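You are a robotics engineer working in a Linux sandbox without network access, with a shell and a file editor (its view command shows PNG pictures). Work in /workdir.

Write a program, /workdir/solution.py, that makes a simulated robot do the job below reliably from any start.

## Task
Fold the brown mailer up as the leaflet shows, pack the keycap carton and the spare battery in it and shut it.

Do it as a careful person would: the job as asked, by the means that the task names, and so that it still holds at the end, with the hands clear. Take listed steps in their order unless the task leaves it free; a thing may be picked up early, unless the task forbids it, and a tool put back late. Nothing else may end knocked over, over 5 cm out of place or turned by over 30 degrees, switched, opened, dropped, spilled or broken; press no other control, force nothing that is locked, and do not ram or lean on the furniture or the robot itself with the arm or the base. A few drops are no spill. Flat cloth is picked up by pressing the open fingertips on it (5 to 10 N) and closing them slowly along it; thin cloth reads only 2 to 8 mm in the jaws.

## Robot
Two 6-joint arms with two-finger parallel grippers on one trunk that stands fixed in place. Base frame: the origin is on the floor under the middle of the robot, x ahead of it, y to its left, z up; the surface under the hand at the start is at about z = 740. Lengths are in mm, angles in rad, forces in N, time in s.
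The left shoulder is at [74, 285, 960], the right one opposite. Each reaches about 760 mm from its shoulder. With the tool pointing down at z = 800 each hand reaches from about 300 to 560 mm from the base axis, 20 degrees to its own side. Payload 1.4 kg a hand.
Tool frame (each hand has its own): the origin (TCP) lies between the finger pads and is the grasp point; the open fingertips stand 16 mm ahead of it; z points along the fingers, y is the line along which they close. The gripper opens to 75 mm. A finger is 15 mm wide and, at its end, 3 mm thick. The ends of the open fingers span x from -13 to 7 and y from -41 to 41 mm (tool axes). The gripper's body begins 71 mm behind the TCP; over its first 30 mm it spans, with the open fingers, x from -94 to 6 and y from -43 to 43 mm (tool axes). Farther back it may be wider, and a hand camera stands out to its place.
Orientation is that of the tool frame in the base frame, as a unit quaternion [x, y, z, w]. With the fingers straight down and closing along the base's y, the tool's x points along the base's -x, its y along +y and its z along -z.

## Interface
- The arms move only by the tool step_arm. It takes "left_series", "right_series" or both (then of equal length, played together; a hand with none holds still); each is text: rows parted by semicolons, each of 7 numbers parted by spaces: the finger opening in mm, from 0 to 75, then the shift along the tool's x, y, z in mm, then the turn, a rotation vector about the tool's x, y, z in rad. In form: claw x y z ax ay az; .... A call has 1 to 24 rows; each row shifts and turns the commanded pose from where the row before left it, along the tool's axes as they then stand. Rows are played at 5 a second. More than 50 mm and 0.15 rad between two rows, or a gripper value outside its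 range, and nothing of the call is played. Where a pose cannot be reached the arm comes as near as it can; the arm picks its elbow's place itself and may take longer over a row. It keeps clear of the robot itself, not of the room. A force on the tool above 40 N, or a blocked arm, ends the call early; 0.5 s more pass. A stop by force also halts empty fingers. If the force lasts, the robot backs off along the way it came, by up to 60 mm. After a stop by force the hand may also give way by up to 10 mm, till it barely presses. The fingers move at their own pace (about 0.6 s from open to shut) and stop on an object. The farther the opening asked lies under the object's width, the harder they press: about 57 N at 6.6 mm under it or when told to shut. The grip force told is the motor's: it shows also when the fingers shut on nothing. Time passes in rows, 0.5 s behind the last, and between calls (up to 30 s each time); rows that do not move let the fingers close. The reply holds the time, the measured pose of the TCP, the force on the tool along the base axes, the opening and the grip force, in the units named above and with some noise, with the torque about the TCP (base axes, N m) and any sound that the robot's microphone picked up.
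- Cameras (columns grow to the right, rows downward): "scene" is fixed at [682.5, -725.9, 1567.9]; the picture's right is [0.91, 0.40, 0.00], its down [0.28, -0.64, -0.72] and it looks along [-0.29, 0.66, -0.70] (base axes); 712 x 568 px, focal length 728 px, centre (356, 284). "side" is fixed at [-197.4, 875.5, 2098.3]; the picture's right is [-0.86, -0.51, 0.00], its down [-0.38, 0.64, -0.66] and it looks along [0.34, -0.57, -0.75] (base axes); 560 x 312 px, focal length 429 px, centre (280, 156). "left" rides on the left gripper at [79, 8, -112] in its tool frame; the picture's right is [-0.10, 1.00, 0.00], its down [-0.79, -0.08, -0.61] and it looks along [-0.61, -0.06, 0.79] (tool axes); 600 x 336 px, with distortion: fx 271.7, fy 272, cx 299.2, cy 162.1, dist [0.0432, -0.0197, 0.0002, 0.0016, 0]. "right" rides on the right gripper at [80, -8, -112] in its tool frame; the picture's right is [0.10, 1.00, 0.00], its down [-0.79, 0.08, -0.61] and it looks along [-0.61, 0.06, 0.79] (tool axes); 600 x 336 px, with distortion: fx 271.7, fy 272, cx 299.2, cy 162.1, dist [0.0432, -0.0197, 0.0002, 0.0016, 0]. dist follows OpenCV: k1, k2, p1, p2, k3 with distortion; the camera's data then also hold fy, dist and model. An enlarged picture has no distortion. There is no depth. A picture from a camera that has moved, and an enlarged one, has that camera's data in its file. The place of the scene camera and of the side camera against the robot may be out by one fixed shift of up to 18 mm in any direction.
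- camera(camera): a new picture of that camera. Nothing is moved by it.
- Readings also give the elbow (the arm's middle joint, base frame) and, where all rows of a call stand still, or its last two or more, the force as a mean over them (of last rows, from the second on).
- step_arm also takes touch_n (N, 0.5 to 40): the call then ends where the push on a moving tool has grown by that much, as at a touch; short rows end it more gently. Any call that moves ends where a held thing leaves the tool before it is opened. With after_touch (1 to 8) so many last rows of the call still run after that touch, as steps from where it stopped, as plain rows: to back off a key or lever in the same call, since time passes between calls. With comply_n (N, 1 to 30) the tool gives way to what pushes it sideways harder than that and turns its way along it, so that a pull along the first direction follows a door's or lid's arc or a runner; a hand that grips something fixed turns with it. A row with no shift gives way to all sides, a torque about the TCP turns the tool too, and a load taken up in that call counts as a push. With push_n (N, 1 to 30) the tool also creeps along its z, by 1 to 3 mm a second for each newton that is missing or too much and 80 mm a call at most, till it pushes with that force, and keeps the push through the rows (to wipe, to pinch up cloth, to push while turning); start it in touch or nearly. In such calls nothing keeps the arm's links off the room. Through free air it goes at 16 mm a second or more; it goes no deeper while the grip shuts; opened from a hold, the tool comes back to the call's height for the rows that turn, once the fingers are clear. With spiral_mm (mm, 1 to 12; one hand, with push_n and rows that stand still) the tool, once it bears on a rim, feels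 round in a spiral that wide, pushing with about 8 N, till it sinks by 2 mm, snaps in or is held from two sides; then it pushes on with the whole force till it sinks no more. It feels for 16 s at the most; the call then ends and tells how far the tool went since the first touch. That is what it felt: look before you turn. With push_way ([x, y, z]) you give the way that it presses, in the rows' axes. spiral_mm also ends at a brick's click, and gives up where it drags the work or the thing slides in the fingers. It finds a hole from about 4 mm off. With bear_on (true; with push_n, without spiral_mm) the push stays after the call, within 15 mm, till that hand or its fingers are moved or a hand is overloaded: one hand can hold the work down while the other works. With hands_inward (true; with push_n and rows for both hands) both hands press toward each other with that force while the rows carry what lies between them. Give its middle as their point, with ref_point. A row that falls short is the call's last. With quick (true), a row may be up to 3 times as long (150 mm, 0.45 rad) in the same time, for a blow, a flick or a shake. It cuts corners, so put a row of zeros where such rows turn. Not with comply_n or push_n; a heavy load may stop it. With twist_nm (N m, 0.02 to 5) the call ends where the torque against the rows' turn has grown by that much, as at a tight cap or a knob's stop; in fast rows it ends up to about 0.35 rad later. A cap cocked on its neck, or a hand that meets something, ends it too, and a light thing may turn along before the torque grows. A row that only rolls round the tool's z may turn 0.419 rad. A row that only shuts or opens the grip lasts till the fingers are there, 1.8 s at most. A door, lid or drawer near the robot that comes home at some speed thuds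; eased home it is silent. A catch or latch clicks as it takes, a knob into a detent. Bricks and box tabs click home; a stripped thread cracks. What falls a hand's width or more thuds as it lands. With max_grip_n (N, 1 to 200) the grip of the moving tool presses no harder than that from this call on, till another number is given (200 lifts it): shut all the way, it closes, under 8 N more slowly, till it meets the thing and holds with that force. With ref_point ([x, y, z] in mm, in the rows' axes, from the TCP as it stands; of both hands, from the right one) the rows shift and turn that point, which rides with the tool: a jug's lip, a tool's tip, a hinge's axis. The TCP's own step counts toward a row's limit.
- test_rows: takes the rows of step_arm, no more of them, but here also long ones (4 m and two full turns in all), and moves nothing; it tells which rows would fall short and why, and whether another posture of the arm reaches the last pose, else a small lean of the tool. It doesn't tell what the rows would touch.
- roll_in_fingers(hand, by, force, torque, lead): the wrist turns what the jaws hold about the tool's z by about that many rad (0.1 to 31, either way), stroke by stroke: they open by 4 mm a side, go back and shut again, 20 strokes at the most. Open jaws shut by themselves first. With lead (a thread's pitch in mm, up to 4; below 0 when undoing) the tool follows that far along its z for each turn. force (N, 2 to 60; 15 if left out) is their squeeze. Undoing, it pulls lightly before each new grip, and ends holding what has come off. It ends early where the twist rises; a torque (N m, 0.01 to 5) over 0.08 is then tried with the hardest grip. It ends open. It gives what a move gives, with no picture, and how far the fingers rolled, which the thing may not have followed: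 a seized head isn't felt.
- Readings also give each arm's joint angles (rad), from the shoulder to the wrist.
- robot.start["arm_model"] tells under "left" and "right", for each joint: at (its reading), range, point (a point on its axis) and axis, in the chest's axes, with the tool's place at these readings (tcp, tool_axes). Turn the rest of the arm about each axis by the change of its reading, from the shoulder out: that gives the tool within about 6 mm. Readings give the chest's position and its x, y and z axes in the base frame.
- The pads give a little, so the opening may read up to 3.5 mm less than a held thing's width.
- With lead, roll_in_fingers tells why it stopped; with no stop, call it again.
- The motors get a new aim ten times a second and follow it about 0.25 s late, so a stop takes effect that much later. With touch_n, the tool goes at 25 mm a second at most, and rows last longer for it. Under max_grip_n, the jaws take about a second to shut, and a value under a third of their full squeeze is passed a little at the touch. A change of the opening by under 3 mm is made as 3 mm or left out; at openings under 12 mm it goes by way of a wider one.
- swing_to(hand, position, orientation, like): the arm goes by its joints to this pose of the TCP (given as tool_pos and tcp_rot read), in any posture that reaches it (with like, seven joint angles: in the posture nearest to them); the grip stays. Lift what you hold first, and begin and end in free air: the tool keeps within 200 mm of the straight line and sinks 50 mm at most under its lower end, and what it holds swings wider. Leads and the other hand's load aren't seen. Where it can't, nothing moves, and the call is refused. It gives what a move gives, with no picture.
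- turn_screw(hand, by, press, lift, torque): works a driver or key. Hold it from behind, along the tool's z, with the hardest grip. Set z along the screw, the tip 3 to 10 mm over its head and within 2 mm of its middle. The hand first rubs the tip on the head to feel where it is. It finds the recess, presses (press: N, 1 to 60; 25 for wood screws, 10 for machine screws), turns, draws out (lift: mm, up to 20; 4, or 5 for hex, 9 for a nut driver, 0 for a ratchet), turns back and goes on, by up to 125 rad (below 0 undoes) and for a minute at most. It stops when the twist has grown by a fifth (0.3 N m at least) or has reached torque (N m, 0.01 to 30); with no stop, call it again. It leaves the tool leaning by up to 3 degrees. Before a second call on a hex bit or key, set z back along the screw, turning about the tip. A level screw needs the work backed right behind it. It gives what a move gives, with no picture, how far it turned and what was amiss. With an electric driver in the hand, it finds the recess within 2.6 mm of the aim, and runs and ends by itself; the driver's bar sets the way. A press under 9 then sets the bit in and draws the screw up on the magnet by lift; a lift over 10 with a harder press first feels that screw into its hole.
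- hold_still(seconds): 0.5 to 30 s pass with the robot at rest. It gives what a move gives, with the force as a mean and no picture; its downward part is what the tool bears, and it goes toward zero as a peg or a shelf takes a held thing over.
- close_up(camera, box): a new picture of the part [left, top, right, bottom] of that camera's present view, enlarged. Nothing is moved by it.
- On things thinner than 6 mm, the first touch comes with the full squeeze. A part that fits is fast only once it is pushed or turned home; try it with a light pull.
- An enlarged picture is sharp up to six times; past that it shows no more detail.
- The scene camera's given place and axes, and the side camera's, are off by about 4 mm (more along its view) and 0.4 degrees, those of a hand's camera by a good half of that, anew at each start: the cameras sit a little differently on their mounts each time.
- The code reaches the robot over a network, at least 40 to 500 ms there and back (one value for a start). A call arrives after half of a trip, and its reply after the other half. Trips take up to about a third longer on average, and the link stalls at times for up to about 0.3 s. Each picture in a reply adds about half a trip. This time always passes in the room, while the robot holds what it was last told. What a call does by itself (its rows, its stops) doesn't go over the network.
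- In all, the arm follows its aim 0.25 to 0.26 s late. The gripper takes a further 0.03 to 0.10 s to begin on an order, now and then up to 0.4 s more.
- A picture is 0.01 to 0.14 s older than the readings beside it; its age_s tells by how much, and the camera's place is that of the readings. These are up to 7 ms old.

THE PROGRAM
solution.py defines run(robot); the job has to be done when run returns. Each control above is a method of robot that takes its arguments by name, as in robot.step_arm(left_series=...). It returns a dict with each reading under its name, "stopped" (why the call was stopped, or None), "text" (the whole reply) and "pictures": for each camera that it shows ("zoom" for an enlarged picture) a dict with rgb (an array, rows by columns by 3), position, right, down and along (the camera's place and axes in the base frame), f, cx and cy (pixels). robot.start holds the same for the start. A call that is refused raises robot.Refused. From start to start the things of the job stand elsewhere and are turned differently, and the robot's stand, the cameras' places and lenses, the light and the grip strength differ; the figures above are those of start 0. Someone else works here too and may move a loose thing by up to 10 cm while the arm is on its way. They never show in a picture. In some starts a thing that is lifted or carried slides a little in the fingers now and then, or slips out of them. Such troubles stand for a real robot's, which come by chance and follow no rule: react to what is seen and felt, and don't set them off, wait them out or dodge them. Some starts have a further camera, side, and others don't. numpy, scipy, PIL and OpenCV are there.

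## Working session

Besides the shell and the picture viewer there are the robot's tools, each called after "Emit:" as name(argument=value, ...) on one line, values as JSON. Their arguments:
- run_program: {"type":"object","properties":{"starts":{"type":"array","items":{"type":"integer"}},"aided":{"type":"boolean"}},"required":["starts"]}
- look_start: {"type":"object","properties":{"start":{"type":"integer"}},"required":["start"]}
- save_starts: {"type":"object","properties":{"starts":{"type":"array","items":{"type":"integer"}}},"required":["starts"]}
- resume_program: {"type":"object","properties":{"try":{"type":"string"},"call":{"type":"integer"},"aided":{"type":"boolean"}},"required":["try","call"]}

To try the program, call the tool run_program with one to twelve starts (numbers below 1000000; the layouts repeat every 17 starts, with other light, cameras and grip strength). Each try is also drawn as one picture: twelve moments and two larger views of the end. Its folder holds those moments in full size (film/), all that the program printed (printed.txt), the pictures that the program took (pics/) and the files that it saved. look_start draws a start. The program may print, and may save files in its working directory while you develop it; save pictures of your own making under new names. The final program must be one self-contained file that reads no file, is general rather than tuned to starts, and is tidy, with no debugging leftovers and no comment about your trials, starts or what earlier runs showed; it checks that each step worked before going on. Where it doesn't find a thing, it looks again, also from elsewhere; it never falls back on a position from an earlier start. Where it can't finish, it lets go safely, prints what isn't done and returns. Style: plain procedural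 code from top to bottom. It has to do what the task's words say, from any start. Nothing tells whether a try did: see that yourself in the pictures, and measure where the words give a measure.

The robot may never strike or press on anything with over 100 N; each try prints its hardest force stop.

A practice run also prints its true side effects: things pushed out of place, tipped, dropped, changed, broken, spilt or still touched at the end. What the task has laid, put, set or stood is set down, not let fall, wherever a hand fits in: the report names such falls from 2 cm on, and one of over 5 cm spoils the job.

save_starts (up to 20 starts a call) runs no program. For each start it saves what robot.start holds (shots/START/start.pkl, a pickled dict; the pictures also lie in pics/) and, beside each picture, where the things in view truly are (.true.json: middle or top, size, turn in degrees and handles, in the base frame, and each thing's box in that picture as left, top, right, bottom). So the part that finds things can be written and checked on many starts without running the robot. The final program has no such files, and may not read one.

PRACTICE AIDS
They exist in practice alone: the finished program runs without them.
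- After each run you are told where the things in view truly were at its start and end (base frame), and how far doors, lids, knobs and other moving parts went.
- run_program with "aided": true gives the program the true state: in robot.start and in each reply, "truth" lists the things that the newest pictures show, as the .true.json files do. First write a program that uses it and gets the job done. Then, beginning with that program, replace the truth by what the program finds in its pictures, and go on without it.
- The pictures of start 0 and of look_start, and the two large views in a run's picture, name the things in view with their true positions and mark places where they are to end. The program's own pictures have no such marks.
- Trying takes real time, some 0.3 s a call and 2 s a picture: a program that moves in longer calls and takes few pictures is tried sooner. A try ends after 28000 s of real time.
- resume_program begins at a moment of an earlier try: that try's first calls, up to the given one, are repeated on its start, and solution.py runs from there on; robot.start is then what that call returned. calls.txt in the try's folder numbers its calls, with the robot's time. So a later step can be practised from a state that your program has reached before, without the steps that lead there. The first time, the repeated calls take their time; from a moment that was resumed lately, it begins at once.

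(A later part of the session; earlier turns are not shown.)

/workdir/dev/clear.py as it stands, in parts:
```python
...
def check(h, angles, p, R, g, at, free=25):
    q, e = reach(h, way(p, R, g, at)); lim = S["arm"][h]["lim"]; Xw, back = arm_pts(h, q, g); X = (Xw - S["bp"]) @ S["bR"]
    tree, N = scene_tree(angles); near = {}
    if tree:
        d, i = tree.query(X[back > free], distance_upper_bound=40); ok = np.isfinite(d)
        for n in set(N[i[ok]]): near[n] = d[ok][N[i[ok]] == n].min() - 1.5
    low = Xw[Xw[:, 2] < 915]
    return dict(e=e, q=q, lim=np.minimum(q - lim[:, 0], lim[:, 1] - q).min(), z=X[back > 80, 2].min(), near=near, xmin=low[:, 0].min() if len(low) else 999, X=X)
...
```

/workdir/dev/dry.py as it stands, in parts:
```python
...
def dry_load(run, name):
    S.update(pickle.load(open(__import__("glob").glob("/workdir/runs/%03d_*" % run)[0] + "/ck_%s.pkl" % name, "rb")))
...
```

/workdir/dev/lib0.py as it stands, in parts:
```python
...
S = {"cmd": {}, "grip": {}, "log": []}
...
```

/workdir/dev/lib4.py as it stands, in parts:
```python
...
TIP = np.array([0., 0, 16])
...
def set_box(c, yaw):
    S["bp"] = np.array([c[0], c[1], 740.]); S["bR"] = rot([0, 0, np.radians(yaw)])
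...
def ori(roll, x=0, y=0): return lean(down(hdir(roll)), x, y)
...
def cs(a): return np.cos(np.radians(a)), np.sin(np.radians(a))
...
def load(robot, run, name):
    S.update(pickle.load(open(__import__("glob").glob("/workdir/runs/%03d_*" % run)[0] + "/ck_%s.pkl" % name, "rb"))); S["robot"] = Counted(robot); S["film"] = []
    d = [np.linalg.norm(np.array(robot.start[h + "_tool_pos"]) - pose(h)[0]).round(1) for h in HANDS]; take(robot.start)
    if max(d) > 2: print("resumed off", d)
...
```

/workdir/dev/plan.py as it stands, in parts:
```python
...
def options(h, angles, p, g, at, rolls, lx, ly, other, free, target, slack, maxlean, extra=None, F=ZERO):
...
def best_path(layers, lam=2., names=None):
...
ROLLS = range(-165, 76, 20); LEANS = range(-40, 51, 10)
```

```bash
cd /workdir; cat dev/st0.py dev/box.py dev/steps.py; cat dev/p.sh dev/show.py
```

```text
SCENE = {'scene': {'position': [682.5, -725.9, 1567.9], 'right': [0.9147, 0.4042, 0.0], 'down': [0.2816, -0.6373, -0.7174], 'along': [-0.29, 0.6561, -0.6967], 'f': 728.1, 'cx': 356.0, 'cy': 284.0, 'size': (568, 712)}, 'side': {'position': [-197.4, 875.5, 2098.3], 'right': [-0.8611, -0.5085, 0.0], 'down': [-0.3807, 0.6446, -0.663], 'along': [0.3371, -0.5709, -0.7486], 'f': 428.6, 'cx': 280.0, 'cy': 156.0, 'size': (312, 560)}}
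ARM0 = {'arm_model': {'left': {'at': [0.82624, 0.40527, 0.0, 1.44199, 1.28631, 1.57725, 0.8224], 'range': [[-2.58309, 3.01942], [-1.53589, 2.05949], [0.0, 0.0], [0.03491, 3.05433], [-1.53589, 1.53589], [0.03491, 3.10669], [-2.05949, 2.05949]], 'point': [[60.0, 300.0, -40.9], [73.5, 285.3, 0.0], [73.5, 285.3, 0.0], [144.1, 208.7, 242.6], [314.9, 23.4, 233.5], [342.1, -6.1, 159.8], [315.7, 22.9, 124.2]], 'axis': [[0.0, 0.0, -1.0], [0.7354, 0.6776, 0.0], [0.0, 0.0, 0.0], [0.7354, 0.6776, 0.0], [0.7354, 0.6776, 0.0], [0.6776, -0.7354, 0.0082], [-0.0103, 0.0017, 0.9999]], 'slides': [False, False, False, False, False, False, False], 'tcp': [273.0, 22.8, -7.2], 'tool_axes': [[-0.9999, 0.0039, -0.0103], [0.0039, 1.0, -0.0016], [0.0103, -0.0017, -0.9999]]}, 'right': {'at': [-0.85312, 0.39776, 0.0, 1.45543, 1.28037, 1.58232, -0.8498], 'range': [[-2.58309, 3.01942], [-1.53589, 2.05949], [0.0, 0.0], [0.03491, 3.05433], [-1.53589, 1.53589], [0.03491, 3.10669], [-2.05949, 2.05949]], 'point': [[60.0, -300.0, -40.9], [73.2, -315.0, 0.0], [73.2, -315.0, 0.0], [140.4, -392.1, 243.4], [306.2, -581.9, 232.7], [332.5, -612.1, 159.1], [306.4, -582.8, 123.5]], 'axis': [[0.0, 0.0, 1.0], [0.7533, 0.6577, 0.0], [0.0, 0.0, 0.0], [0.7533, 0.6577, 0.0], [0.7533, 0.6577, 0.0], [-0.6577, 0.7533, -0.008], [-0.0034, -0.0135, -0.9999]], 'slides': [False, False, False, False, False, False, False], 'tcp': [262.0, -584.5, -7.4], 'tool_axes': [[-1.0, 0.0033, 0.0033], [0.0032, 0.9999, -0.0135], [-0.0034, -0.0135, -0.9999]]}}, 'chest position': [0.1, -0.0, 960.1]}
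def mirrored(half): return half + [(-x, y) for x, y in half[::-1]]
def panels():
    """name: (parent, point on the crease, direction from the crease outward, outline)"""
    P = {"base": (None, None, None, mirrored([(86, -54), (88.3, -54), (88.3, 54), (86, 54)])),
         "front": ("base", (0, -54), (0, -1), mirrored([(0.1, -103.6), (5.5, -105), (9.3, -109), (10.8, -114.7), (85, -114.7), (85, -54)])),
         "back": ("base", (0, 54), (0, 1), mirrored([(85, 54), (85, 115)])),
         "lid": ("back", (0, 115), (0, 1), mirrored([(76.7, 115), (76.7, 220)])),
         "tuck": ("lid", (0, 220), (0, 1), mirrored([(73, 220), (73, 252), (71.3, 261), (66.5, 268.5), (59, 273.5), (50, 275.3)]))}
    for s, k in ((1, "R"), (-1, "L")):
        side = lambda pts: [(s * x, y) for x, y in pts][::s]
        ear = [(85, 57), (131.8, 57), (135, 60.4), (135, 97), (109.8, 111.4), (85, 112.9)]
        P["fear" + k] = ("front", (s * 85, 0), (s, 0), side([(x, -y) for x, y in ear[::-1]]))
        P["bear" + k] = ("back", (s * 85, 0), (s, 0), side(ear))
        P["wing" + k] = ("lid", (s * 76.7, 0), (s, 0), side([(76.7, 118), (86, 119.5), (94, 123.5), (102, 130), (129, 162.3), (129, 195.2), (76.7, 213.8)]))
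        P["outer" + k] = ("base", (s * 88.3, 0), (s, 0), side([(88.3, -55.4), (149.3, -55.4), (149.3, 55.4), (88.3, 55.4)]))
        P["top" + k] = ("outer" + k, (s * 149.3, 0), (s, 0), side([(149.3, -51.6), (156.1, -51.6), (156.1, 51.6), (149.3, 51.6)]))
        P["inner" + k] = ("top" + k, (s * 156.1, 0), (s, 0), side([(156.1, -51.4), (215.3, -48.4), (215.3, -38), (218, -36), (218, -21), (215.3, -19), (215.3, 19), (218, 21), (218, 36), (215.3, 38), (215.3, 48.4), (156.1, 51.4)]))
    return P
PANELS = panels()
def folded(angle):
    """each panel's turn and shift in the box frame; flat points lie at z = 1.5"""
    T = {"base": (np.eye(3), np.zeros(3))}
    for n, (parent, at, out, _) in PANELS.items():
        if parent:
            Q = rot(np.radians(angle.get(n, 0)) * np.array([out[1], -out[0], 0.])); a = np.array([*at, 1.5]); R, t = T[parent]
            T[n] = (R @ Q, R @ (a - Q @ a) + t)
    return T
def hold(p, R, f=15, above=50):
    p = np.array(p, float)
    return way(p + above * UP, R, 0), [way(p + 10 * UP, R), way(p, R, mm=5), way(p, R, F=-f * UP)], [way(p, R), way(p + 12 * UP, R)]
def edge_lift(E, n, R, g, f):
    at = face(R, n, g / 2) + [6, 0, 0]; T = lambda d, z, f=0, fz=0, **k: way(E + n * d + UP * z, R, g, at, -n * f + UP * fz, **k)
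    return T(8, 35), [T(8, 6), T(8, -1, mm=4), T(-1, -1, mm=4)], [T(-2, -1, f * .6, -7, n=4), T(-2, -1, f, -2, n=3), T(-2, -1, f, 0, n=2)]
def arc(hinge, out, R, g, toward, pad=True):
    def A(a, along, r, fr=0, ft=0, dz=0, R=R, g=g, mm=8, fx=0):
        c, s = cs(a); u = out * c + UP * s; t = UP * c - out * s
        return way(np.array(hinge, float) + along + u * r + UP * dz, R, g, face(R, toward, g / 2) + [6, 0, 0] if pad else face(R, toward, g / 2 + 2.5), t * ft - u * fr + X_ * fx, mm=mm, pad=1)
    return A
def pad(n, back, rock, yaw):
    """the hand over an edge with outward normal n: leaning outward by back, then along the edge toward the camera's side by rock"""
    e = np.cross(UP, n) * np.sign(np.cross(UP, n) @ [1, -1, 0]); s = np.sign(np.cross(e, -n)[2])
    return rot(s * UP * np.radians(yaw)) @ tilt(tilt(down(e), e, rock), n, back)
def front_wall(test=0):
    S['side'] = 1
    RH = tilt(down([-.3, -1, 0]), [-1, .3, 0], 35); PH = np.array([-14, 38, 2.]); h0, h1, h2 = hold(PH, RH, 16)
    K = lambda f, n=4: way(PH, RH, F=[0, -f, -16], n=n)
    def P(a, fr, ft, rock, yaw, deep=0, r=60., dz=0, g=62, X=55, fz=0, **k):
        R = pad(-Y_, 7, rock, yaw); c, s = cs(a); u = UP * s - Y_ * c; t = UP * c + Y_ * s
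        return way([X, -54, dz] + u * r, R, g, face(R, -Y_, g / 2) + [6.5, 0, -deep], t * ft - u * fr + UP * fz, pad=1, **k)
    jmove(hold=h0, work=P(0, 0, 0, 0, -9, r=70, dz=35)); move(hold=h1, work=[P(0, 0, 0, 0, -9, r=70, dz=6)])
    w = P(0, 0, 0, 0, -9, r=68, dz=-3, mm=4); move(work=[w]); z = where("work", w["at"])[2] - .5; print("table", z)
    move(hold=[K(4, 6)], work=[P(0, 0, 0, 0, -9, r=66, dz=z, n=1), P(0, 3, 0, 0, -9, dz=z, fz=-1, n=3), P(0, 8, 0, 0, -9, dz=z, fz=-1.5, n=3)]); truth("touch", upd=False, at=w["at"])
    move(work=[P(0, 8, 0, 24, -9, dz=z, fz=-3, n=8)]); truth("rocked", upd=False, at=w["at"])
    move(work=[P(0, 8, 0, 24, 4, dz=z, fz=-2, n=5)]); truth("yawed", upd=False, at=w["at"])
    move(work=[P(6, 8, 1.8, 24, 4, 5, n=3), P(16, 8, 4.4, 24, 4, 5, n=3), P(30, 7, 4.6, 24, 4, 5, n=4)]); expect(front=30); truth("front 30", upd=False, at=w["at"])
    move(work=[P(55, 4, 4.6, 26, 0, 8, n=5)]); expect(front=55); truth("front 55", upd=False); need(front=(35, 99))
    R1 = ori(0, 30, -5); A = arc([48, -54, 0], -Y_, R1, 40, -Y_)
    move(hold=[K(3)], work=[P(70, 1, 4.5, 28, 0, 14, g=55, mm=5), A(90, 15 * X_, 46, 0, 5, R=R1, g=40)]); expect(front=90); truth("front 90", upd=False)
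    expect(front=130); move(work=[A(120, 15 * X_, 50, 0, 5, R=R1, g=34), A(144, 15 * X_, 52, 0, 10, R=R1, g=34)]); truth("front pressed", upd=False)
    wait(12); truth("front held", upd=False)
    expect(front=90); move(hold=[K(0)], work=[A(130, 15 * X_, 52, 0, 2, R=R1, g=34), A(100, 15 * X_, 52, R=R1, g=34), A(80, 15 * X_, 52, R=R1, g=34), A(80, 15 * X_, 100, R=R1, g=34, mm=20)]); truth("front rest")
    move(hold=h2 + [way([-40, 30, 90], RH)], work=[way([150, -20, 120], R1)])
def back_wall():
    S['side'] = 1
    n = np.array([.335, .942, 0]); e = np.array([.942, -.335, 0])
    RH = ori(180, -20, -26); R_in = ori(180, -20, -5); PH = np.array([-8, -16, 2.]); h0, h1, h2 = hold(PH, RH, 16)
    K = lambda f: way(PH, RH, F=f * n - 16 * UP, n=4)
    R = tilt(tilt(down(e), e, 10), n, 5); a0, a1, a2 = edge_lift(np.array([96, 207, 0]), n, R, 62, 5)
    jmove(hold=way(PH + [-25, 5, 80], R_in, 0), work=a0); move(hold=[way(PH + [0, 3, 10], R_in), way(PH + [0, 0, 8], RH)] + h1[1:], work=a1[:1])
    A = arc([0, 54, 0], Y_, R, 62, n); move(work=a1[1:]); move(hold=[K(2)], work=a2)
    move(work=[A(a, 95 * X_, 150, 4.8, 1.7, -1, mm=4, fx=-1.7) for a in (10, 22)]); expect(back=22); truth("back 22", upd=False)
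    move(work=[A(35, 95 * X_, 150, 4.8, 1.7, -1, mm=4, fx=-1.7)]); expect(back=35); truth("back peak", upd=False)
    expect(back=8); move(hold=[K(0)], work=[A(22, 95 * X_, 153, 1, .5, -2), A(15, 98 * X_, 160), A(15, 108 * X_, 165)])
    truth("back lifted"); need(back=(1.5, 99))
    R0 = tilt(down(e), e, 35); R1 = ori(0, 35, 0); R2 = ori(0, 35, 22)
    A = arc([0, 54, 0], Y_, R0, 0, -Y_, False)
    move(work=[A(20, 110 * X_, 180, mm=20), A(8, 105 * X_, 170, dz=-16, mm=15), A(8, 85 * X_, 160, dz=-16), A(8, 83 * X_, 158, 4, 0, -16)])
    expect(back=0); move(work=[A(25, 83 * X_, 156, 4, 1.5, -16, mm=6), A(45, 83 * X_, 154, 3, 1.5, -16), A(60, 83 * X_, 152, 2, 1.5, -16, mm=12),
                A(75, 83 * X_, 135, 1, 1.5, R=R1, mm=12), A(90, 83 * X_, 130, 1, 1.5, R=R2, mm=12), A(105, 80 * X_, 115, 1, 1.7, R=R2, mm=12), A(115, 70 * X_, 85, 1, 2.3, R=R2, mm=12), A(122, 62 * X_, 55, 1, 3.5, R=R2, mm=12), A(142, 62 * X_, 55, 0, 10, R=R2)])
    truth("back pressed", ("work",), upd=False)
    wait(12); truth("back held", upd=False)
    move(work=[A(125, 62 * X_, 55, 0, 2, R=R2), A(95, 62 * X_, 55, R=R2), A(60, 62 * X_, 55, R=R2, mm=15), A(60, 170 * X_, 60, R=R2, mm=40)])
    expect(back=88, lid=-15); move(work=[way([190, 70, 55], R1), way([190, -15, 55], ori(0, 25, 0))]); truth("back rest", ("work", "scene"))
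    move(hold=h2[:1] + [way(PH + [0, 3, 8], RH), way([-30, -5, 10], ori(180, -25, -10))]); truth("walls", ("work", "scene"))
def box_pose(): return S["bp"][:2].copy(), np.degrees(np.arctan2(S["bR"][1, 0], S["bR"][0, 0]))
def drag(c, yaw, f=6):
    S["side"] = 1; pts = np.array([[-170, -15, 2.], [170, -15, 2.]]); Rs = [ori(180, -20, 0), ori(0, 20, 0)]
    W = lambda dz, f=0, **k: [way(p + dz * UP, R, 0, F=-f * UP, **k) for p, R in zip(pts, Rs)]
    both = lambda P: move(left=[p[0] for p in P], right=[p[1] for p in P])
    jmove(left=W(60)[0], right=W(60)[1])
    for attempt in range(3):
        c0, y0 = box_pose()
        if np.linalg.norm(c - c0) < 6 and abs(yaw - y0) < 2: break
        P = [W(10), W(0, mm=5), W(0, f)]; N = int(max(3, np.linalg.norm(c - c0) / 12 + abs(yaw - y0) / 4))
        for k in range(1, N + 1):
            set_box(c0 + (np.array(c) - c0) * k / N, y0 + (yaw - y0) * k / N); w = W(0, n=1)
            for i in (0, 1): w[i]["F"] = unit(w[i]["p"] - P[-1][i]["p"]) * .4 * (f + .5) - f * UP
            P.append(w)
        both(P + [[dict(w, n=2) for w in P[-1]], W(0, f), W(0), W(30)]); truth("dragged", ("right",))
    both([W(60)])
def ang(n): return S["ang"].get(n if n in PANELS else n + "RL"[S["side"] < 0], 0)
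def model():
    return folded({n: ang(n[:-1] if n[-1] == "R" else n) for n in PANELS})
def ear(wall, rows, secs):
    e = wall[0] + "ear"; Q, t = model()[wall]; sg = 1 if wall == "back" else -1
    def P(phi, r, s, roll, x, y, f=0, **k):
        c, sn = cs(phi)
        return way(Q @ [85 + r * c, sg * (54 + s), 1.5 + r * sn] + t, ori(roll, x, y), 0, F=f * Q @ [-sn, 0, c], **k)
    W = [P(*r) for r in rows]
    move(work=W[:2]); truth(e + " start", upd=False)
    for w, r in zip(W[2:], rows[2:]):
        expect(**{e: r[0] + 15}); move(mm=10, work=[w])
        if r[0] in (35, 120, 155): truth("%s %d" % (e, r[0]), upd=False)
    wait(secs); truth(e + " held", ("work", "scene"), upd=False)
    expect(**{e: 135}); move(mm=12, work=[P(*r[:6]) for r in rows[-2:-3:-1]]); expect(**{e: 90})
    move(mm=15, work=[P(*rows[-3][:6]), P(60, 60, 25, *rows[-3][3:6]), P(35, 100, 40, *rows[-3][3:6])]); truth(e + " rest")
FEAR = [(-22, 95, 30, -160, 30, -5), (-42, 48, 20, -160, 30, -10), (-10, 38, 18, -160, 30, -18, 1), (35, 37, 18, -160, 34, -12, 2), (80, 37, 18, -160, 35, 0, 2.3), (120, 37, 18, -160, 35, 10, 2.3), (155, 37, 18, -160, 35, 14, 2.3)]
BEAR = [(-14, 95, 22, -160, 28, 18), (-38, 46, 18, -160, 28, 22), (-10, 38, 18, -160, 28, 25, 1), (35, 37, 18, -160, 34, 10, 2), (80, 37, 18, -160, 35, -10, 2.3), (120, 37, 18, -160, 30, -20, 2.3), (155, 37, 18, -160, 30, -28, 2.3)]
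def ears(secs=4):
    h0, h1, h2 = hold([-46, -3, 2], ori(180, -20, -8), 16, 90)
    move(hold=[way([-170, -10, 100], ori(180, -25, -8), 0), h0] + h1, work=[way([200, 0, 70], ori(-100, 25, 0), 0), way([190, 60, 45], ori(-160, 28, 10), 0)])
    ear("back", BEAR, secs); ear("front", FEAR, secs)
    move(hold=h2 + [h0, way([-170, -10, 100], ori(180, -25, -8), 0)], work=[way([190, -30, 100], ori(-90, 25, 0), 0), way([170, -10, 100], ori(0, 25, -8), 0)])
cd /workdir; date; d=$(ls -d runs/* | tail -1); n=$(wc -c < $d/printed.txt); if [ $n -gt 2900 ]; then head -c $((n-2700)) $d/printed.txt | cut -c1-230; fi; echo; python3 dev/show.py - $1
import pickle,cv2,numpy as np,sys,glob
d=sorted(glob.glob('/workdir/runs/*'))[-1] if len(sys.argv)<2 or sys.argv[1]=='-' else glob.glob('/workdir/runs/%03d_*'%int(sys.argv[1]))[0]
F=pickle.load(open(d+'/film.pkl','rb'))
sel=[F[i] for i in eval(sys.argv[2])] if len(sys.argv)>2 else F
n=len(sel); cols=1 if n==1 else 2 if n<=4 else 3 if n<=9 else 4; W=min(712,1500//cols); H=int(W*.8)
ims=[]
for f in sel:
    im=f[2]['rgb'][:,:,::-1]; s=min(W/im.shape[1],H/im.shape[0]); im=cv2.resize(im,None,fx=s,fy=s,interpolation=cv2.INTER_AREA)
    c=np.zeros((H,W,3),'u1'); c[:im.shape[0],:im.shape[1]]=im[:H,:W]; cv2.putText(c,f[0],(5,20),0,.6,(0,255,0),2); ims.append(c)
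while len(ims)%cols: ims.append(ims[0]*0)
cv2.imwrite('/workdir/pics/v.png',np.vstack([np.hstack(ims[i:i+cols]) for i in range(0,len(ims),cols)]))
print(d,len(F))
```

```bash
cd /workdir; cat dev/dry.py dev/clear.py dev/plan.py dev/t2.py; cat dev/e19.py; tail -5 runs/048_start0/calls.txt; ls runs/048_start0 | head -60
```

```text
import sys
for f in ('lib0','lib4','st0','box','clear','steps'): exec(open('/workdir/dev/%s.py'%f).read())
load_arms(ARM0)
def dry_start(c=(358.5,-97.5), yaw=-88.6, ang={}):
    S.update(off={h: np.zeros(6) for h in HANDS}, q={h: S["arm"][h]["at"].copy() for h in HANDS}, F={h: ZERO for h in HANDS}, grip={h: 75 for h in HANDS}, side=1, ang=dict(ang), sent={}); set_box(c, yaw)
def dry_load(run, name):
    S.update(pickle.load(open(__import__("glob").glob("/workdir/runs/%03d_*" % run)[0] + "/ck_%s.pkl" % name, "rb")))
FREE = 30
def run_steps(Q, **kw):
    n = max(len(s) for s in Q.values()); lim = {}; near = {}; gp = cg = (999, 0); dqm = (0, 0, ''); zmin = xmin = 999
    tree, N = scene_tree({k: round(v) for k, v in S["ang"].items()})
    for k in range(n):
        for h, st in Q.items():
            q, dq, g, F = st[min(k, len(st) - 1)]; S["q"][h] = q; S["F"][h] = F; S["grip"][h] = g; S["sent"][h] = q + dq
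        if k % 2 and k < n - 1: continue
        X = {}; C = {}
        for h in HANDS:
            q = S["q"][h]; Xw, back = arm_pts(h, q, 2 * round(S["grip"][h] / 2)); X[h] = (Xw - S["bp"]) @ S["bR"]; C[h] = arm_pts(h, S["sent"].get(h, q), 2 * round(S["grip"][h] / 2))[0]
            if h not in Q: continue
            dqm = max(dqm, (np.degrees(np.abs(S["sent"][h] - q).max()), np.degrees(np.linalg.norm(rotvec(fk(h, q)[1] @ fk(h, S["sent"][h])[1].T))), h[0]))
            L = S["arm"][h]["lim"]; qs = S["sent"][h]; m = np.minimum(qs - L[:, 0], L[:, 1] - qs); lim[h] = min(lim.get(h, (9, 0)), (m.min(), m.argmin()))
            zmin = min(zmin, X[h][back > 80, 2].min()); low = C[h][C[h][:, 2] < 915]; xmin = min(xmin, low[:, 0].min() if len(low) else 999)
            if tree:
                d, i = tree.query(X[h][back > FREE], distance_upper_bound=16); ok = np.isfinite(d)
                for p in set(N[i[ok]]): key = h[0] + ":" + p; near[key] = min(near.get(key, (99,)), (d[ok][N[i[ok]] == p].min() - 1.5, k))
        gp = min(gp, (cKDTree(X["left"]).query(X["right"], distance_upper_bound=80)[0].min(), k))
        cg = min(cg, (cKDTree(C["left"]).query(C["right"], distance_upper_bound=80)[0].min(), k))
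    import inspect
    print("  line %d rows %d" % (inspect.stack()[2].lineno, n), " ".join("%s-lim%.2f(j%d)" % (h[0], *v) for h, v in lim.items() if v[0] < .25), "gap%.0f@%d" % gp if gp[0] < 45 else "", "CMD%.0f@%d" % cg if cg[0] < 45 else "", "dq%.1f/%.1f%s" % dqm if dqm[0] > 9.5 or dqm[1] > 16 else "", "z%.0f" % zmin if zmin < 30 else "", "x%.0f" % xmin if xmin < 200 else "", " ".join("%s %.0f@%d" % (k, *v) for k, v in sorted(near.items(), key=lambda t: t[1]) if v[0] < 10))
    return True
def truth(tag, *a, **k): print("[%s]" % tag)
def wait(s): pass
def force(*a): return ZERO
def expect(**a): S["ang"].update({(k + ("R" if S["side"] > 0 else "L") if k not in PANELS else k): v for k, v in a.items()})
def qtrue(h): return S["q"][h]
def need(**k): pass
import cv2, itertools
from functools import lru_cache
from scipy.spatial import cKDTree
def grid(a, b, s=5): return np.linspace(a, b, max(2, int(abs(b - a) / s) + 1))
@lru_cache(None)
def hand_pts(h, g):
    P = []
    for b in grid(0, 87, 4):
        t = min(24, 2.5 + .167 * b if b < 27 else 7 + .4 * (b - 27))
        for x in grid(max(-94, -6 - .93 * b - max(0, b - 47) * .4), 6.5, 6):
            for y in (g / 2, g / 2 + t): P += [(x, y, 16 - b), (x, -y, 16 - b)]
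    for x in grid(-94, 6, 8):
        for y in grid(-43, 43, 8): P += [(x, y, -71), (x, y, -101)]
    for z in grid(-101, -195, 10):
        for a in grid(0, 6.1, .35): P.append((-44.5 + 33 * np.cos(a), 33 * np.sin(a), z))
    c = np.array([79, 8 if h == "left" else -8, -112.]); al = np.array([-.61, 0, .79]); dn = np.array([-.79, 0, -.61])
    for a in (-13, 0, 13):
        for b in (-13, 0, 13):
            for d in (-28, -14, 0): P.append(c + a * dn + [0, b, 0] + d * al)
    for t in grid(0, 1, .08):
        for y in (-6, 6): P.append(np.array([-10, y, -115]) * (1 - t) + (c - 20 * al + [0, y, 0]) * t)
    return np.array(P, float)
def cyl(a, b, r):
    R = frame(b - a, [.3, .5, .1]); t = np.linspace(0, 2 * np.pi, 16, endpoint=False); ring = r * (np.outer(np.cos(t), R[:, 0]) + np.outer(np.sin(t), R[:, 1]))
    return np.vstack([a + (b - a) * s + ring for s in grid(0, 1, 12 / np.linalg.norm(b - a))] + [a + ring / 2, b + ring / 2])
def arm_pts(h, q, g):
    p, R, pts, axs = fk(h, q, True); P = hand_pts(h, g); w = p + R @ [-44.5, 0, -166]; d = unit(pts[4] - w)
    A = [P @ R.T + p, cyl(w - 40 * d, w + 90 * d, 33), cyl(pts[3] - 35 * axs[3], pts[3] + 35 * axs[3], 33), cyl(pts[3], w + 30 * d, 30), cyl(pts[3], pts[2], 42)]
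    X = np.vstack(A); back = np.r_[16 - P[:, 2], np.full(len(X) - len(P), 300)]
    return X, back
FLAT = {}
for n, (_, _, _, o) in PANELS.items():
    o = np.array(o, "f4"); lo, hi = o.min(0), o.max(0)
    FLAT[n] = np.array([(x, y, 1.5) for x in grid(lo[0], hi[0], 3) for y in grid(lo[1], hi[1], 3) if cv2.pointPolygonTest(o, (float(x), float(y)), True) > -.5])
_T = {}
def scene_tree(angles):
    key = repr(angles)
    if key not in _T:
        P = []; N = []
        for angle in angles if isinstance(angles, list) else [angles]:
            T = folded(angle)
            for n in PANELS:
                if abs(T[n][0][2, 2] - 1) + abs(T[n][1][2]) > .01: P.append(FLAT[n] @ T[n][0].T + T[n][1]); N += [n] * len(P[-1])
        _T[key] = (cKDTree(np.vstack(P)) if P else None, np.array(N))
    return _T[key]
def check(h, angles, p, R, g, at, free=25):
    q, e = reach(h, way(p, R, g, at)); lim = S["arm"][h]["lim"]; Xw, back = arm_pts(h, q, g); X = (Xw - S["bp"]) @ S["bR"]
    tree, N = scene_tree(angles); near = {}
    if tree:
        d, i = tree.query(X[back > free], distance_upper_bound=40); ok = np.isfinite(d)
        for n in set(N[i[ok]]): near[n] = d[ok][N[i[ok]] == n].min() - 1.5
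    low = Xw[Xw[:, 2] < 915]
    return dict(e=e, q=q, lim=np.minimum(q - lim[:, 0], lim[:, 1] - q).min(), z=X[back > 80, 2].min(), near=near, xmin=low[:, 0].min() if len(low) else 999, X=X)
def text(h, c): return "%s e%.0f lim%.2f q3=%.2f z%.0f x%.0f " % (h[0], c["e"], c["lim"], c["q"][2], c["z"], c["xmin"]) + " ".join("%s:%.0f" % (n, v) for n, v in sorted(c["near"].items(), key=lambda t: t[1]) if v < 16)
def gap(a, b): return cKDTree(a["X"]).query(b["X"], distance_upper_bound=150)[0].min()
def report(tag, angles, free=25, **H):
    C = {h: check(h, angles, *a, free) for h, a in H.items()}
    print(tag, "|", " | ".join(text(h, c) for h, c in C.items()), "| gap %.0f" % gap(*C.values()) if len(C) == 2 else "")
def search(tag, h, angles, p, g, toward, off, rolls, lx, ly, other=None, free=25, top=5, maxlean=45):
    out = []
    for r, x, y in itertools.product(rolls, lx, ly):
        R = lean(down(hdir(r)), x, y)
        if -R[2, 2] < np.cos(np.radians(maxlean)): continue
        c = check(h, angles, p, R, g, face(R, toward, off), free); gp = gap(c, other) if other else 150
        sc = min([40, *c["near"].values(), c["z"] - 10, c["xmin"] - 170, c["lim"] * 100, 40 - 10 * c["e"], gp - 20])
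        out.append((sc, r, x, y, text(h, c) + (" gap%.0f" % gp if other else "")))
    print(tag)
    for o in sorted(out, key=lambda o: -o[0])[:top]: print("   %.0f roll %d lean %d %d : %s" % o)
exec(open('/workdir/dev/dry.py').read())
def options(h, angles, p, g, at, rolls, lx, ly, other, free, target, slack, maxlean, extra=None, F=ZERO):
    tree, N = scene_tree(angles); P = hand_pts(h, g); back = 16 - P[:, 2]; out = []; tg = np.isin(N, target); D = np.array([1, S["side"], 1])
    ot = [cKDTree(o["X"]) for o in other]; q0 = None
    for r, x, y in itertools.product(rolls, lx, ly):
        R = ori(r, x, y)
        if -R[2, 2] < np.cos(np.radians(maxlean)): continue
        a = at(R) if callable(at) else at; X = (P - a) @ R.T + p
        sc = min(15, X[back > 80, 2].min() - 10); why = "z"
        if extra:
            e = extra(R)
            if e < sc: sc, why = e, "extra"
        if sc < -3: continue
        d, i = tree.query(X[back > free], distance_upper_bound=20); ok = np.isfinite(d)
        if ok.any():
            v = d[ok] - 1.5 + slack * tg[i[ok]]; k = v.argmin()
            if v[k] < sc: sc, why = v[k], N[i[ok]][k]
        if sc < 0: continue
        w = way(p, R, g, a, F); q, e = reach(h, w)
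        if e > 1: continue
        qs = q + jac(h, q, w["at"]) @ w["F"] / KP
        lim = S["arm"][h]["lim"]; Xw, bk = arm_pts(h, q, g); X = (Xw - S["bp"]) @ S["bR"]; low = Xw[Xw[:, 2] < 915]
        d, i = tree.query(X[bk == 300], distance_upper_bound=20)
        for v, n in [(np.minimum(qs - lim[:, 0], lim[:, 1] - qs).min() * 70, "lim"), (low[:, 0].min() - 175 if len(low) else 99, "body"), (d.min() - 1.5, "arm"), (X[bk == 300, 2].min() - 15, "armz"), ((12.5 - np.degrees(abs(qs - q).max())) * 5, "dq")] + [(t.query(X, distance_upper_bound=60)[0].min() - 22, "gap") for t in ot]:
            if v < sc: sc, why = v, n
        out.append((sc, (r, x, y), R, why))
    return out
def best_path(layers, lam=2., names=None):
    cost = np.array([np.exp(-o[0] / 4) for o in layers[0]]); bp = []
    for a, b in zip(layers, layers[1:]):
        A = np.array([o[2].ravel() for o in a]); B = np.array([o[2].ravel() for o in b])
        C = cost[:, None] + lam * .1 * np.arccos(np.clip((A @ B.T - 1) / 2, -1, 1)) ** 2
        bp.append(C.argmin(0)); cost = C.min(0) + np.array([np.exp(-o[0] / 4) for o in b])
    k = cost.argmin(); path = [k]
    for b in bp[::-1]: k = b[k]; path.append(k)
    for j, (L, k) in enumerate(zip(layers, path[::-1])): print("  ", names[j] if names else j, L[k][1], "%.0f %s" % (L[k][0], L[k][3]), "(best %.0f of %d)" % (max(o[0] for o in L), len(L)))
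ROLLS = range(-165, 76, 20); LEANS = range(-40, 51, 10)
exec(open('/workdir/dev/dry.py').read()); exec(open('/workdir/dev/e19.py').read())
dry_load(47, 65); FREE=16
seq()
def seq():
    h0, h1, h2 = hold([-170, -5, 2], ori(180, -20, 0), 18, 60); R = ori(0, 30, -5)
    def Q(a, r, off, f=0, R=R, **k):
        c, s = cs(a); u = UP * s - Y_ * c; t = UP * c + Y_ * s
        return way([20, -54, 1.5] + u * r + t * off, R, 0, F=t * f, **k)
    def rd(tag):
        truth(tag, upd=False, quiet=True); return "%.1f" % S["ang"]["front"]
    move(hold=h1, work=[way([170, -30, 100], R, 0), Q(60, 100, -10)])
    def push_in(a, secs):
        move(mm=12, work=[Q(55, 85, -8), Q(55, 50, -8), Q(80, 50, -6, 1)] + [Q(b, 50, -6, 3) for b in np.linspace(90, a, 4)])
        if secs: wait(secs)
        p = rd("in"); f = force("work")
        move(mm=15, work=[Q(b, 50, -6) for b in np.linspace(a, 55, 5)[1:]] + [Q(55, 85, -8)]); r = rd("rest"); wait(8)
        print("in", p, "for", secs, f, "-> rest", r, rd("rest"), "ear", S["ang"]["fearR"])
    def push_out(a, secs):
        R2 = ori(0, 30, 15)
        move(mm=15, work=[Q(80, 90, 0, R=R2), Q(125, 85, 0, R=R2), Q(125, 50, 0, R=R2)] + [Q(b, 50, 7, R=R2) for b in np.linspace(110, a, 4)])
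        if secs: wait(secs)
        p = rd("out"); f = force("work")
        move(mm=15, work=[Q(b, 50, 7, R=R2) for b in np.linspace(a, 125, 3)[1:]] + [Q(125, 90, 0, R=R2), Q(80, 95, 0)]); r = rd("rest"); wait(8)
        print("out", p, "for", secs, f, "-> rest", r, rd("rest"))
    push_in(95, 5); push_in(120, 0); push_in(145, 0); push_out(72, 0); push_out(60, 0); push_in(95, 5); push_in(160, 0); push_in(160, 15); push_out(85, 5)
def main(robot):
    load(robot, 47, 65); seq()
133 285.0 s step_arm
134 287.2 s step_arm
135 287.4 s camera
136 292.9 s step_arm
137 294.3 s step_arm
calls.txt
ck_105.pkl
ck_108.pkl
ck_111.pkl
ck_113.pkl
ck_116.pkl
ck_119.pkl
ck_121.pkl
ck_124.pkl
ck_127.pkl
ck_129.pkl
ck_132.pkl
ck_135.pkl
ck_69.pkl
ck_72.pkl
ck_75.pkl
ck_77.pkl
ck_80.pkl
ck_83.pkl
ck_85.pkl
ck_88.pkl
ck_91.pkl
ck_93.pkl
ck_96.pkl
ck_99.pkl
film
film.pkl
film.png
pics
printed.txt
solution.py
```

View /workdir/start0/pics/000_scene.png

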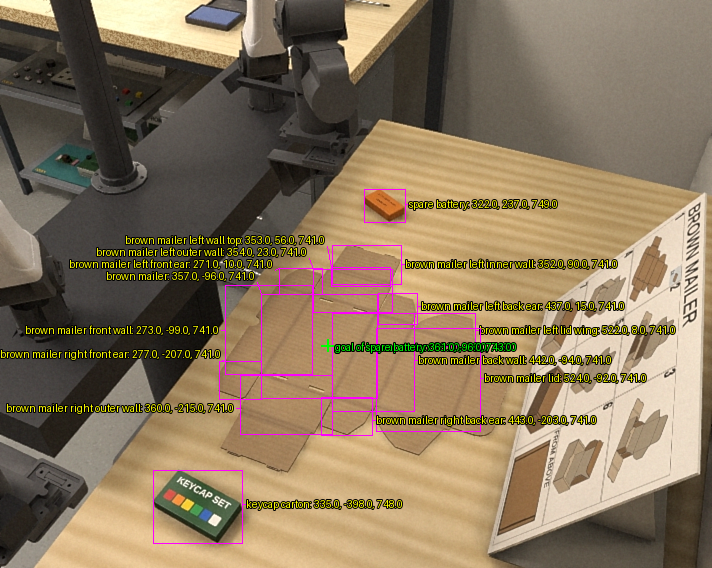

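```bash
cd /workdir; tail -22 runs/048_start0/printed.txt | cut -c1-220; python3 - <<'E'
import pickle
F=pickle.load(open('/workdir/runs/048_start0/film.pkl','rb'))
print([(i,f[0],f[1]) for i,f in enumerate(F)])
E
python3 dev/show.py 48 "[-3,-2,-1]"
```

```text
[bear 120 t=200 #75] box [0 0 0] +0 back=74 front=73 bearL=-11 fearL=-6 lid=-20 bearR=128 fearR=-6 wingR=1 | H -47 -6 3 (1 -0 -17 |21|) W 62 30 32 (-0.8 0.6 -0.5)
[bear 155 t=201 #77] box [0 0 0] +0 back=65 front=73 bearL=-11 fearL=-6 lid=-20 bearR=157 fearR=-6 wingR=1 | H -47 -6 3 (1 -0 -17 |21|) W 51 48 26 (-0.2 0.8 0.2)
[bear held t=206 #80] box [0 0 0] +0 back=65 front=73 bearL=-11 fearL=-6 lid=-20 bearR=157 fearR=-6 wingR=1 | H -47 -6 3 (1 -0 -17 |21|) W 51 48 26 (0.2 0.4 0.5)
[bear rest t=210 #83] box [0 0 0] +0 back=65 front=73 bearL=-11 fearL=-6 bearR=91 fearR=-6 | H -47 -6 3 (1 -0 -17 |21|) W 167 9 55 (0.8 -0.7 1.0)
[fear start t=212 #85] box [0 0 0] +0 back=65 front=73 bearL=-11 fearL=-6 bearR=91 fearR=-6 | H -47 -6 3 (1 -0 -17 |21|) W 119 -95 10 (3.8 -0.5 4.3)
[fear 35 t=214 #88] box [0 0 0] +0 back=65 front=88 bearL=-11 fearL=-6 bearR=91 fearR=29 | H -47 -6 3 (1 -0 -17 |20|) W 115 -39 24 (-0.0 1.0 1.8)
[fear 120 t=217 #91] box [0 0 0] +0 back=65 front=75 bearL=-11 fearL=-6 bearR=91 fearR=130 | H -47 -6 3 (1 -0 -17 |21|) W 65 -31 28 (-0.9 -0.9 0.6)
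[fear 155 t=218 #93] box [0 0 0] +0 back=65 front=72 bearL=-11 fearL=-6 bearR=91 fearR=168 | H -47 -6 3 (1 -0 -17 |22|) W 51 -51 23 (-0.4 -0.9 -0.1)
[fear held t=223 #96] box [0 0 0] +0 back=65 front=72 bearL=-11 fearL=-6 bearR=91 fearR=168 | H -47 -6 3 (1 -0 -17 |21|) W 51 -51 23 (-0.2 -0.8 0.1)
[fear rest t=227 #99] box [0 0 0] +0 back=65 front=72 bearL=-11 fearL=-6 bearR=91 fearR=98 | H -47 -6 3 (1 -0 -17 |22|) W 167 -10 55 (0.4 0.2 0.6)
[bear start t=242 #105] box [0 0 0] +0 back=65 front=72 bearL=-11 bearR=91 fearR=98 | H -48 -7 3 (0 0 -18 |21|) W 121 88 6 (0.2 -0.2 0.4)
[bear 35 t=245 #108] box [0 0 0] +0 back=88 front=72 bearL=34 fearL=-6 bearR=91 fearR=98 | H -48 -7 3 (0 0 -18 |20|) W 112 42 22 (1.2 -1.5 3.2)
[bear 120 t=248 #111] box [0 0 0] +0 back=72 front=72 bearL=135 fearL=-6 lid=-20 bearR=91 fearR=98 | H -48 -7 3 (0 1 -18 |22|) W 60 32 33 (1.1 0.0 1.6)
[bear 155 t=249 #113] box [0 0 0] +0 back=65 front=72 bearL=163 fearL=-6 lid=-20 bearR=91 fearR=98 | H -48 -7 3 (0 1 -18 |20|) W 49 48 25 (1.6 -0.1 2.2)
[bear held t=260 #116] box [0 0 0] +0 back=65 front=72 bearL=163 fearL=-6 lid=-20 bearR=91 fearR=98 | H -48 -7 3 (0 0 -18 |20|) W 49 49 25 (2.0 -0.5 2.5)
[bear rest t=264 #119] box [0 0 0] +0 back=65 front=72 bearL=98 fearL=-6 bearR=91 fearR=98 | H -48 -7 3 (0 0 -18 |21|) W 165 20 62 (1.6 -0.2 1.7)
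[fear start t=266 #121] box [0 0 0] +0 back=65 front=72 bearL=98 fearL=-6 bearR=91 fearR=98 | H -48 -7 3 (0 0 -18 |20|) W 118 -95 8 (6.1 -0.8 6.3)
[fear 35 t=269 #124] box [0 0 0] +0 back=65 front=91 bearL=98 fearL=28 bearR=91 fearR=98 | H -48 -7 3 (0 0 -18 |20|) W 115 -43 22 (1.7 0.9 3.7)
[fear 120 t=271 #127] box [0 0 0] +0 back=65 front=74 bearL=98 fearL=135 bearR=91 fearR=98 | H -48 -7 3 (1 0 -18 |19|) W 62 -32 29 (0.7 -1.0 1.0)
[fear 155 t=273 #129] box [0 0 0] +0 back=65 front=73 bearL=98 fearL=170 bearR=91 fearR=98 | H -48 -7 3 (1 0 -18 |20|) W 50 -52 22 (0.4 -0.4 0.6)
[fear held t=284 #132] box [0 0 0] +0 back=65 front=73 bearL=98 fearL=170 bearR=91 fearR=98 | H -48 -6 3 (0 0 -18 |20|) W 50 -53 22 (0.7 -0.2 0.9)
[fear rest t=287 #135] box [0 0 0] +0 back=65 front=73 bearL=98 fearL=102 bearR=91 fearR=98 | H -48 -6 3 (0 0 -18 |20|) W 166 -12 57 (1.2 0.3 1.4)
[(0, 'bear start', 'right'), (1, 'bear 35', 'right'), (2, 'bear 120', 'right'), (3, 'bear 155', 'right'), (4, 'bear held', 'right'), (5, 'bear held', 'scene'), (6, 'bear rest', 'right'), (7, 'fear start', 'right'), (8, 'fear 35', 'right'), (9, 'fear 120', 'right'), (10, 'fear 155', 'right'), (11, 'fear held', 'right'), (12, 'fear held', 'scene'), (13, 'fear rest', 'right'), (14, 'bear start', 'left'), (15, 'bear 35', 'left'), (16, 'bear 120', 'left'), (17, 'bear 155', 'left'), (18, 'bear held', 'left'), (19, 'bear held', 'scene'), (20, 'bear rest', 'left'), (21, 'fear start', 'left'), (22, 'fear 35', 'left'), (23, 'fear 120', 'left'), (24, 'fear 155', 'left'), (25, 'fear held', 'left'), (26, 'fear held', 'scene'), (27, 'fear rest', 'left')]
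/workdir/runs/048_start0 28
```

View /workdir/pics/v.png

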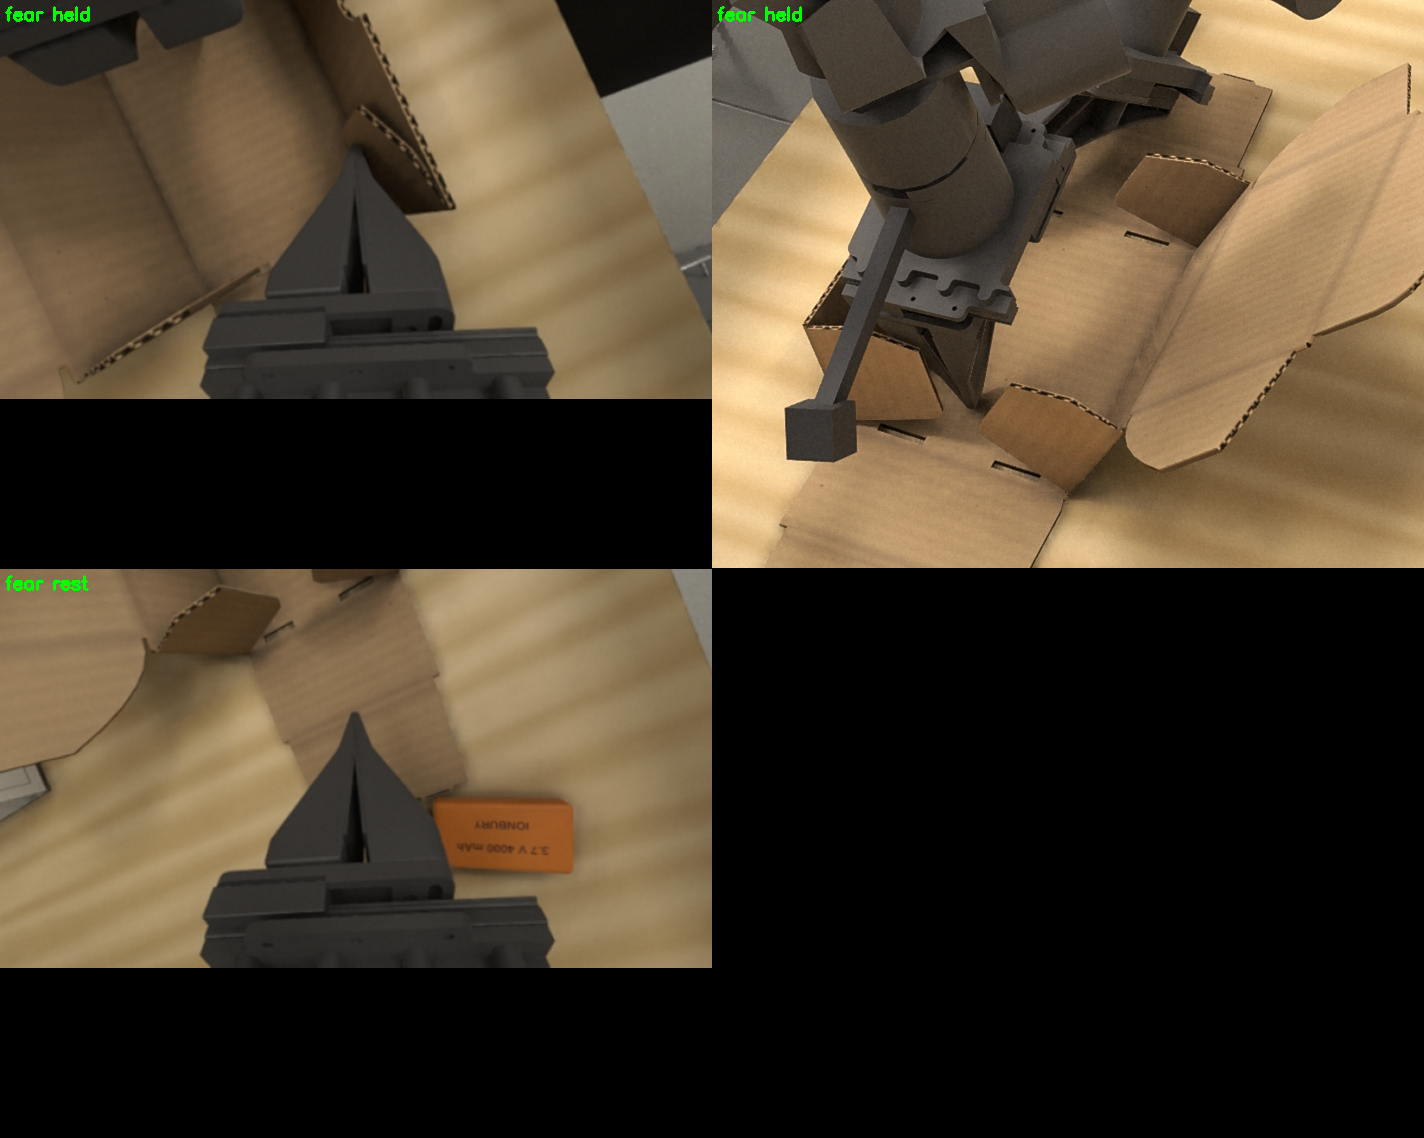

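```bash
cd /workdir; cat runs/049_start0/printed.txt | cut -c1-220; grep -E "^\[(front|back|walls|touch|rocked|yawed)" runs/046_start0/printed.txt | cut -c1-170; cat dev/e18.py
```

```text
in 103.7 for 5 [0.2 1.2 0.1] -> rest 84.8 84.8 ear -6.0
in 120.6 for 0 [ 0.9  1.4 -0.2] -> rest 84.8 84.8 ear -5.9
in 139.4 for 0 [-0.1  1.7 -3.5] -> rest 84.8 84.8 ear -6.2
out 74.9 for 0 [ 0.6 -0.2  1.3] -> rest 74.9 74.9
out 64.0 for 0 [ 0.4 -0.4  1.6] -> rest 68.1 68.1
in 102.8 for 5 [0.8 0.7 1.6] -> rest 84.8 84.8 ear -6.2
in 142.0 for 0 [-2.2  3.4 -9.6] -> rest 84.9 84.9 ear -5.8
in 146.0 for 15 [-1.8  3.1 -8.4] -> rest 87.1 87.1 ear -9.1
out 83.8 for 5 [0.7 0.2 2. ] -> rest 83.7 83.7
[touch t=24 #13] box [1 1 0] +1  | H -16 33 1 (-0 -4 -14 |17|) W 52 -112 1 (0.2 7.5 -2.8)
[rocked t=27 #15] box [1 1 1] +1 front=5 | H -16 34 0 (-0 -4 -14 |19|) W 53 -110 1 (-0.1 7.1 -1.9)
[yawed t=29 #17] box [2 3 0] +2 front=5 | H -17 34 1 (-0 -4 -15 |18|) W 55 -105 1 (-0.4 6.7 -2.2)
[front 30 t=32 #19] box [3 3 2] +3 tilt 2 back=2 front=22 | H -16 35 1 (0 -4 -15 |19|) W 56 -99 24 (-0.0 6.3 3.7)
[front 55 t=33 #21] box [3 3 1] +3 front=46 | H -16 35 1 (0 -4 -15 |18|) W 50 -56 46 (-0.0 5.1 1.7)
[front 90 t=35 #23] box [3 3 1] +3 front=91 | H -16 37 1 (0 -3 -15 |16|) W 49 -25 55 (1.6 3.9 1.6)
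[front pressed t=38 #25] box [3 4 0] +3 front=141 fearL=-12 fearR=-12 | H -16 38 1 (0 -3 -15 |16|) W 56 11 38 (0.0 5.6 -8.4)
[front held t=50 #27] box [3 4 0] +3 front=143 fearL=-17 fearR=-17 | H -16 38 1 (0 -3 -15 |15|) W 56 13 37 (0.3 5.4 -7.6)
[front rest t=54 #29] box [3 4 0] +3 front=85 fearL=-6 fearR=-6 | H -18 37 1 (1 -1 -16 |15|) W 51 -64 103 (0.8 -0.4 1.3)
[back 22 t=71 #36] box [1 0 0] +0 back=13 front=75 fearL=-6 lid=11 fearR=-6 wingR=7 | H -9 -14 5 (2 3 -18 |16|) W 78 167 58 (-1.3 -5.8 0.8)
[back peak t=73 #38] box [1 0 0] +0 back=24 front=75 fearL=-6 lid=14 fearR=-6 wingR=9 | H -9 -14 5 (2 3 -18 |16|) W 79 151 87 (-1.5 -5.6 -0.4)
[back lifted t=76 #40] box [1 0 0] +0 back=4 front=75 fearL=-6 lid=-2 fearR=-6 | H -10 -17 4 (1 1 -19 |20|) W 93 185 47 (-0.5 -0.3 0.0)
[back pressed t=89 #44] box [0 0 0] +0 back=142 front=74 bearL=-14 fearL=-6 lid=-36 bearR=-14 fearR=-6 wingR=1 | H -11 -17 4 (1 1 -19 |19|) W 68 4 40 (-2.2 -5.8 -11.6)
[back held t=102 #46] box [0 0 0] +0 back=145 front=74 bearL=-25 fearL=-6 lid=-42 bearR=-25 fearR=-6 wingR=1 | H -11 -17 4 (1 1 -20 |21|) W 67 3 38 (-1.5 -5.7 -10.0)
[back rest t=107 #50] box [0 0 0] +0 back=140 front=74 bearL=-15 fearL=-6 lid=-32 bearR=-15 fearR=-6 wingR=1 | H -11 -17 4 (1 1 -20 |17|) W 189 -15 54 (0.4 -0.2 0.8)
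[walls t=110 #53] box [-1  2  0] +1 back=82 front=73 bearL=-11 fearL=-6 lid=-20 bearR=-11 fearR=-6 | H -28 -8 8 (-0 -0 1 |3|) W 190 -22 54 (0.4 -0.2 1.2)
def main(robot):
    begin2(Counted(robot), OFF0); set_box([358.5, -97.5], -88.6)
    drag(np.array([338, -60]), -95)
    front_wall(); back_wall()
```

```bash
cd /workdir; cat > dev/t3.py <<'E'
exec(open('/workdir/dev/plan.py').read())
dry_load(48,135); S['side']=1; set_box([378,0],-90)
base=dict(front=85,lid=-20,fearL=95,fearR=95,bearL=95,bearR=95)
H=check('left',dict(base,back=65),np.array([-42,-3,2.]),ori(180,-20,-8),0,TIP)
L=[];names=[]
for wall,a,X,r,off in [(65,65,130,45,-20),(65,65,100,45,-14),(65,65,74,45,-12),(78,78,74,45,-5),(92,92,74,45,-5)]:
    c,s=cs(a); p=np.array([X,54+r*c-off*s,1.5+r*s+off*c])
    L.append(options('right',dict(base,back=wall),p,0,TIP,ROLLS,LEANS,LEANS,[H],16,['back'],4,48)); names.append((wall,X,p.round()))
best_path(L,names=names)
E
time python3 dev/t3.py
```

```text
   (65, 130, array([130.,  91.,  34.])) (-165, 30, -40) 15 z (best 15 of 290)
   (65, 100, array([100.,  86.,  36.])) (-165, 30, -40) 13 wingR (best 15 of 119)
   (65, 74, array([74., 84., 37.])) (-165, 20, -30) -1 gap (best -1 of 28)
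   (78, 74, array([74., 68., 44.])) (-165, 30, -40) 0 bearR (best 0 of 52)
   (92, 74, array([74., 57., 47.])) (-105, 40, 30) 5 lim (best 5 of 24)
real	0m15.956s
user	0m15.680s
sys	0m0.126s
```

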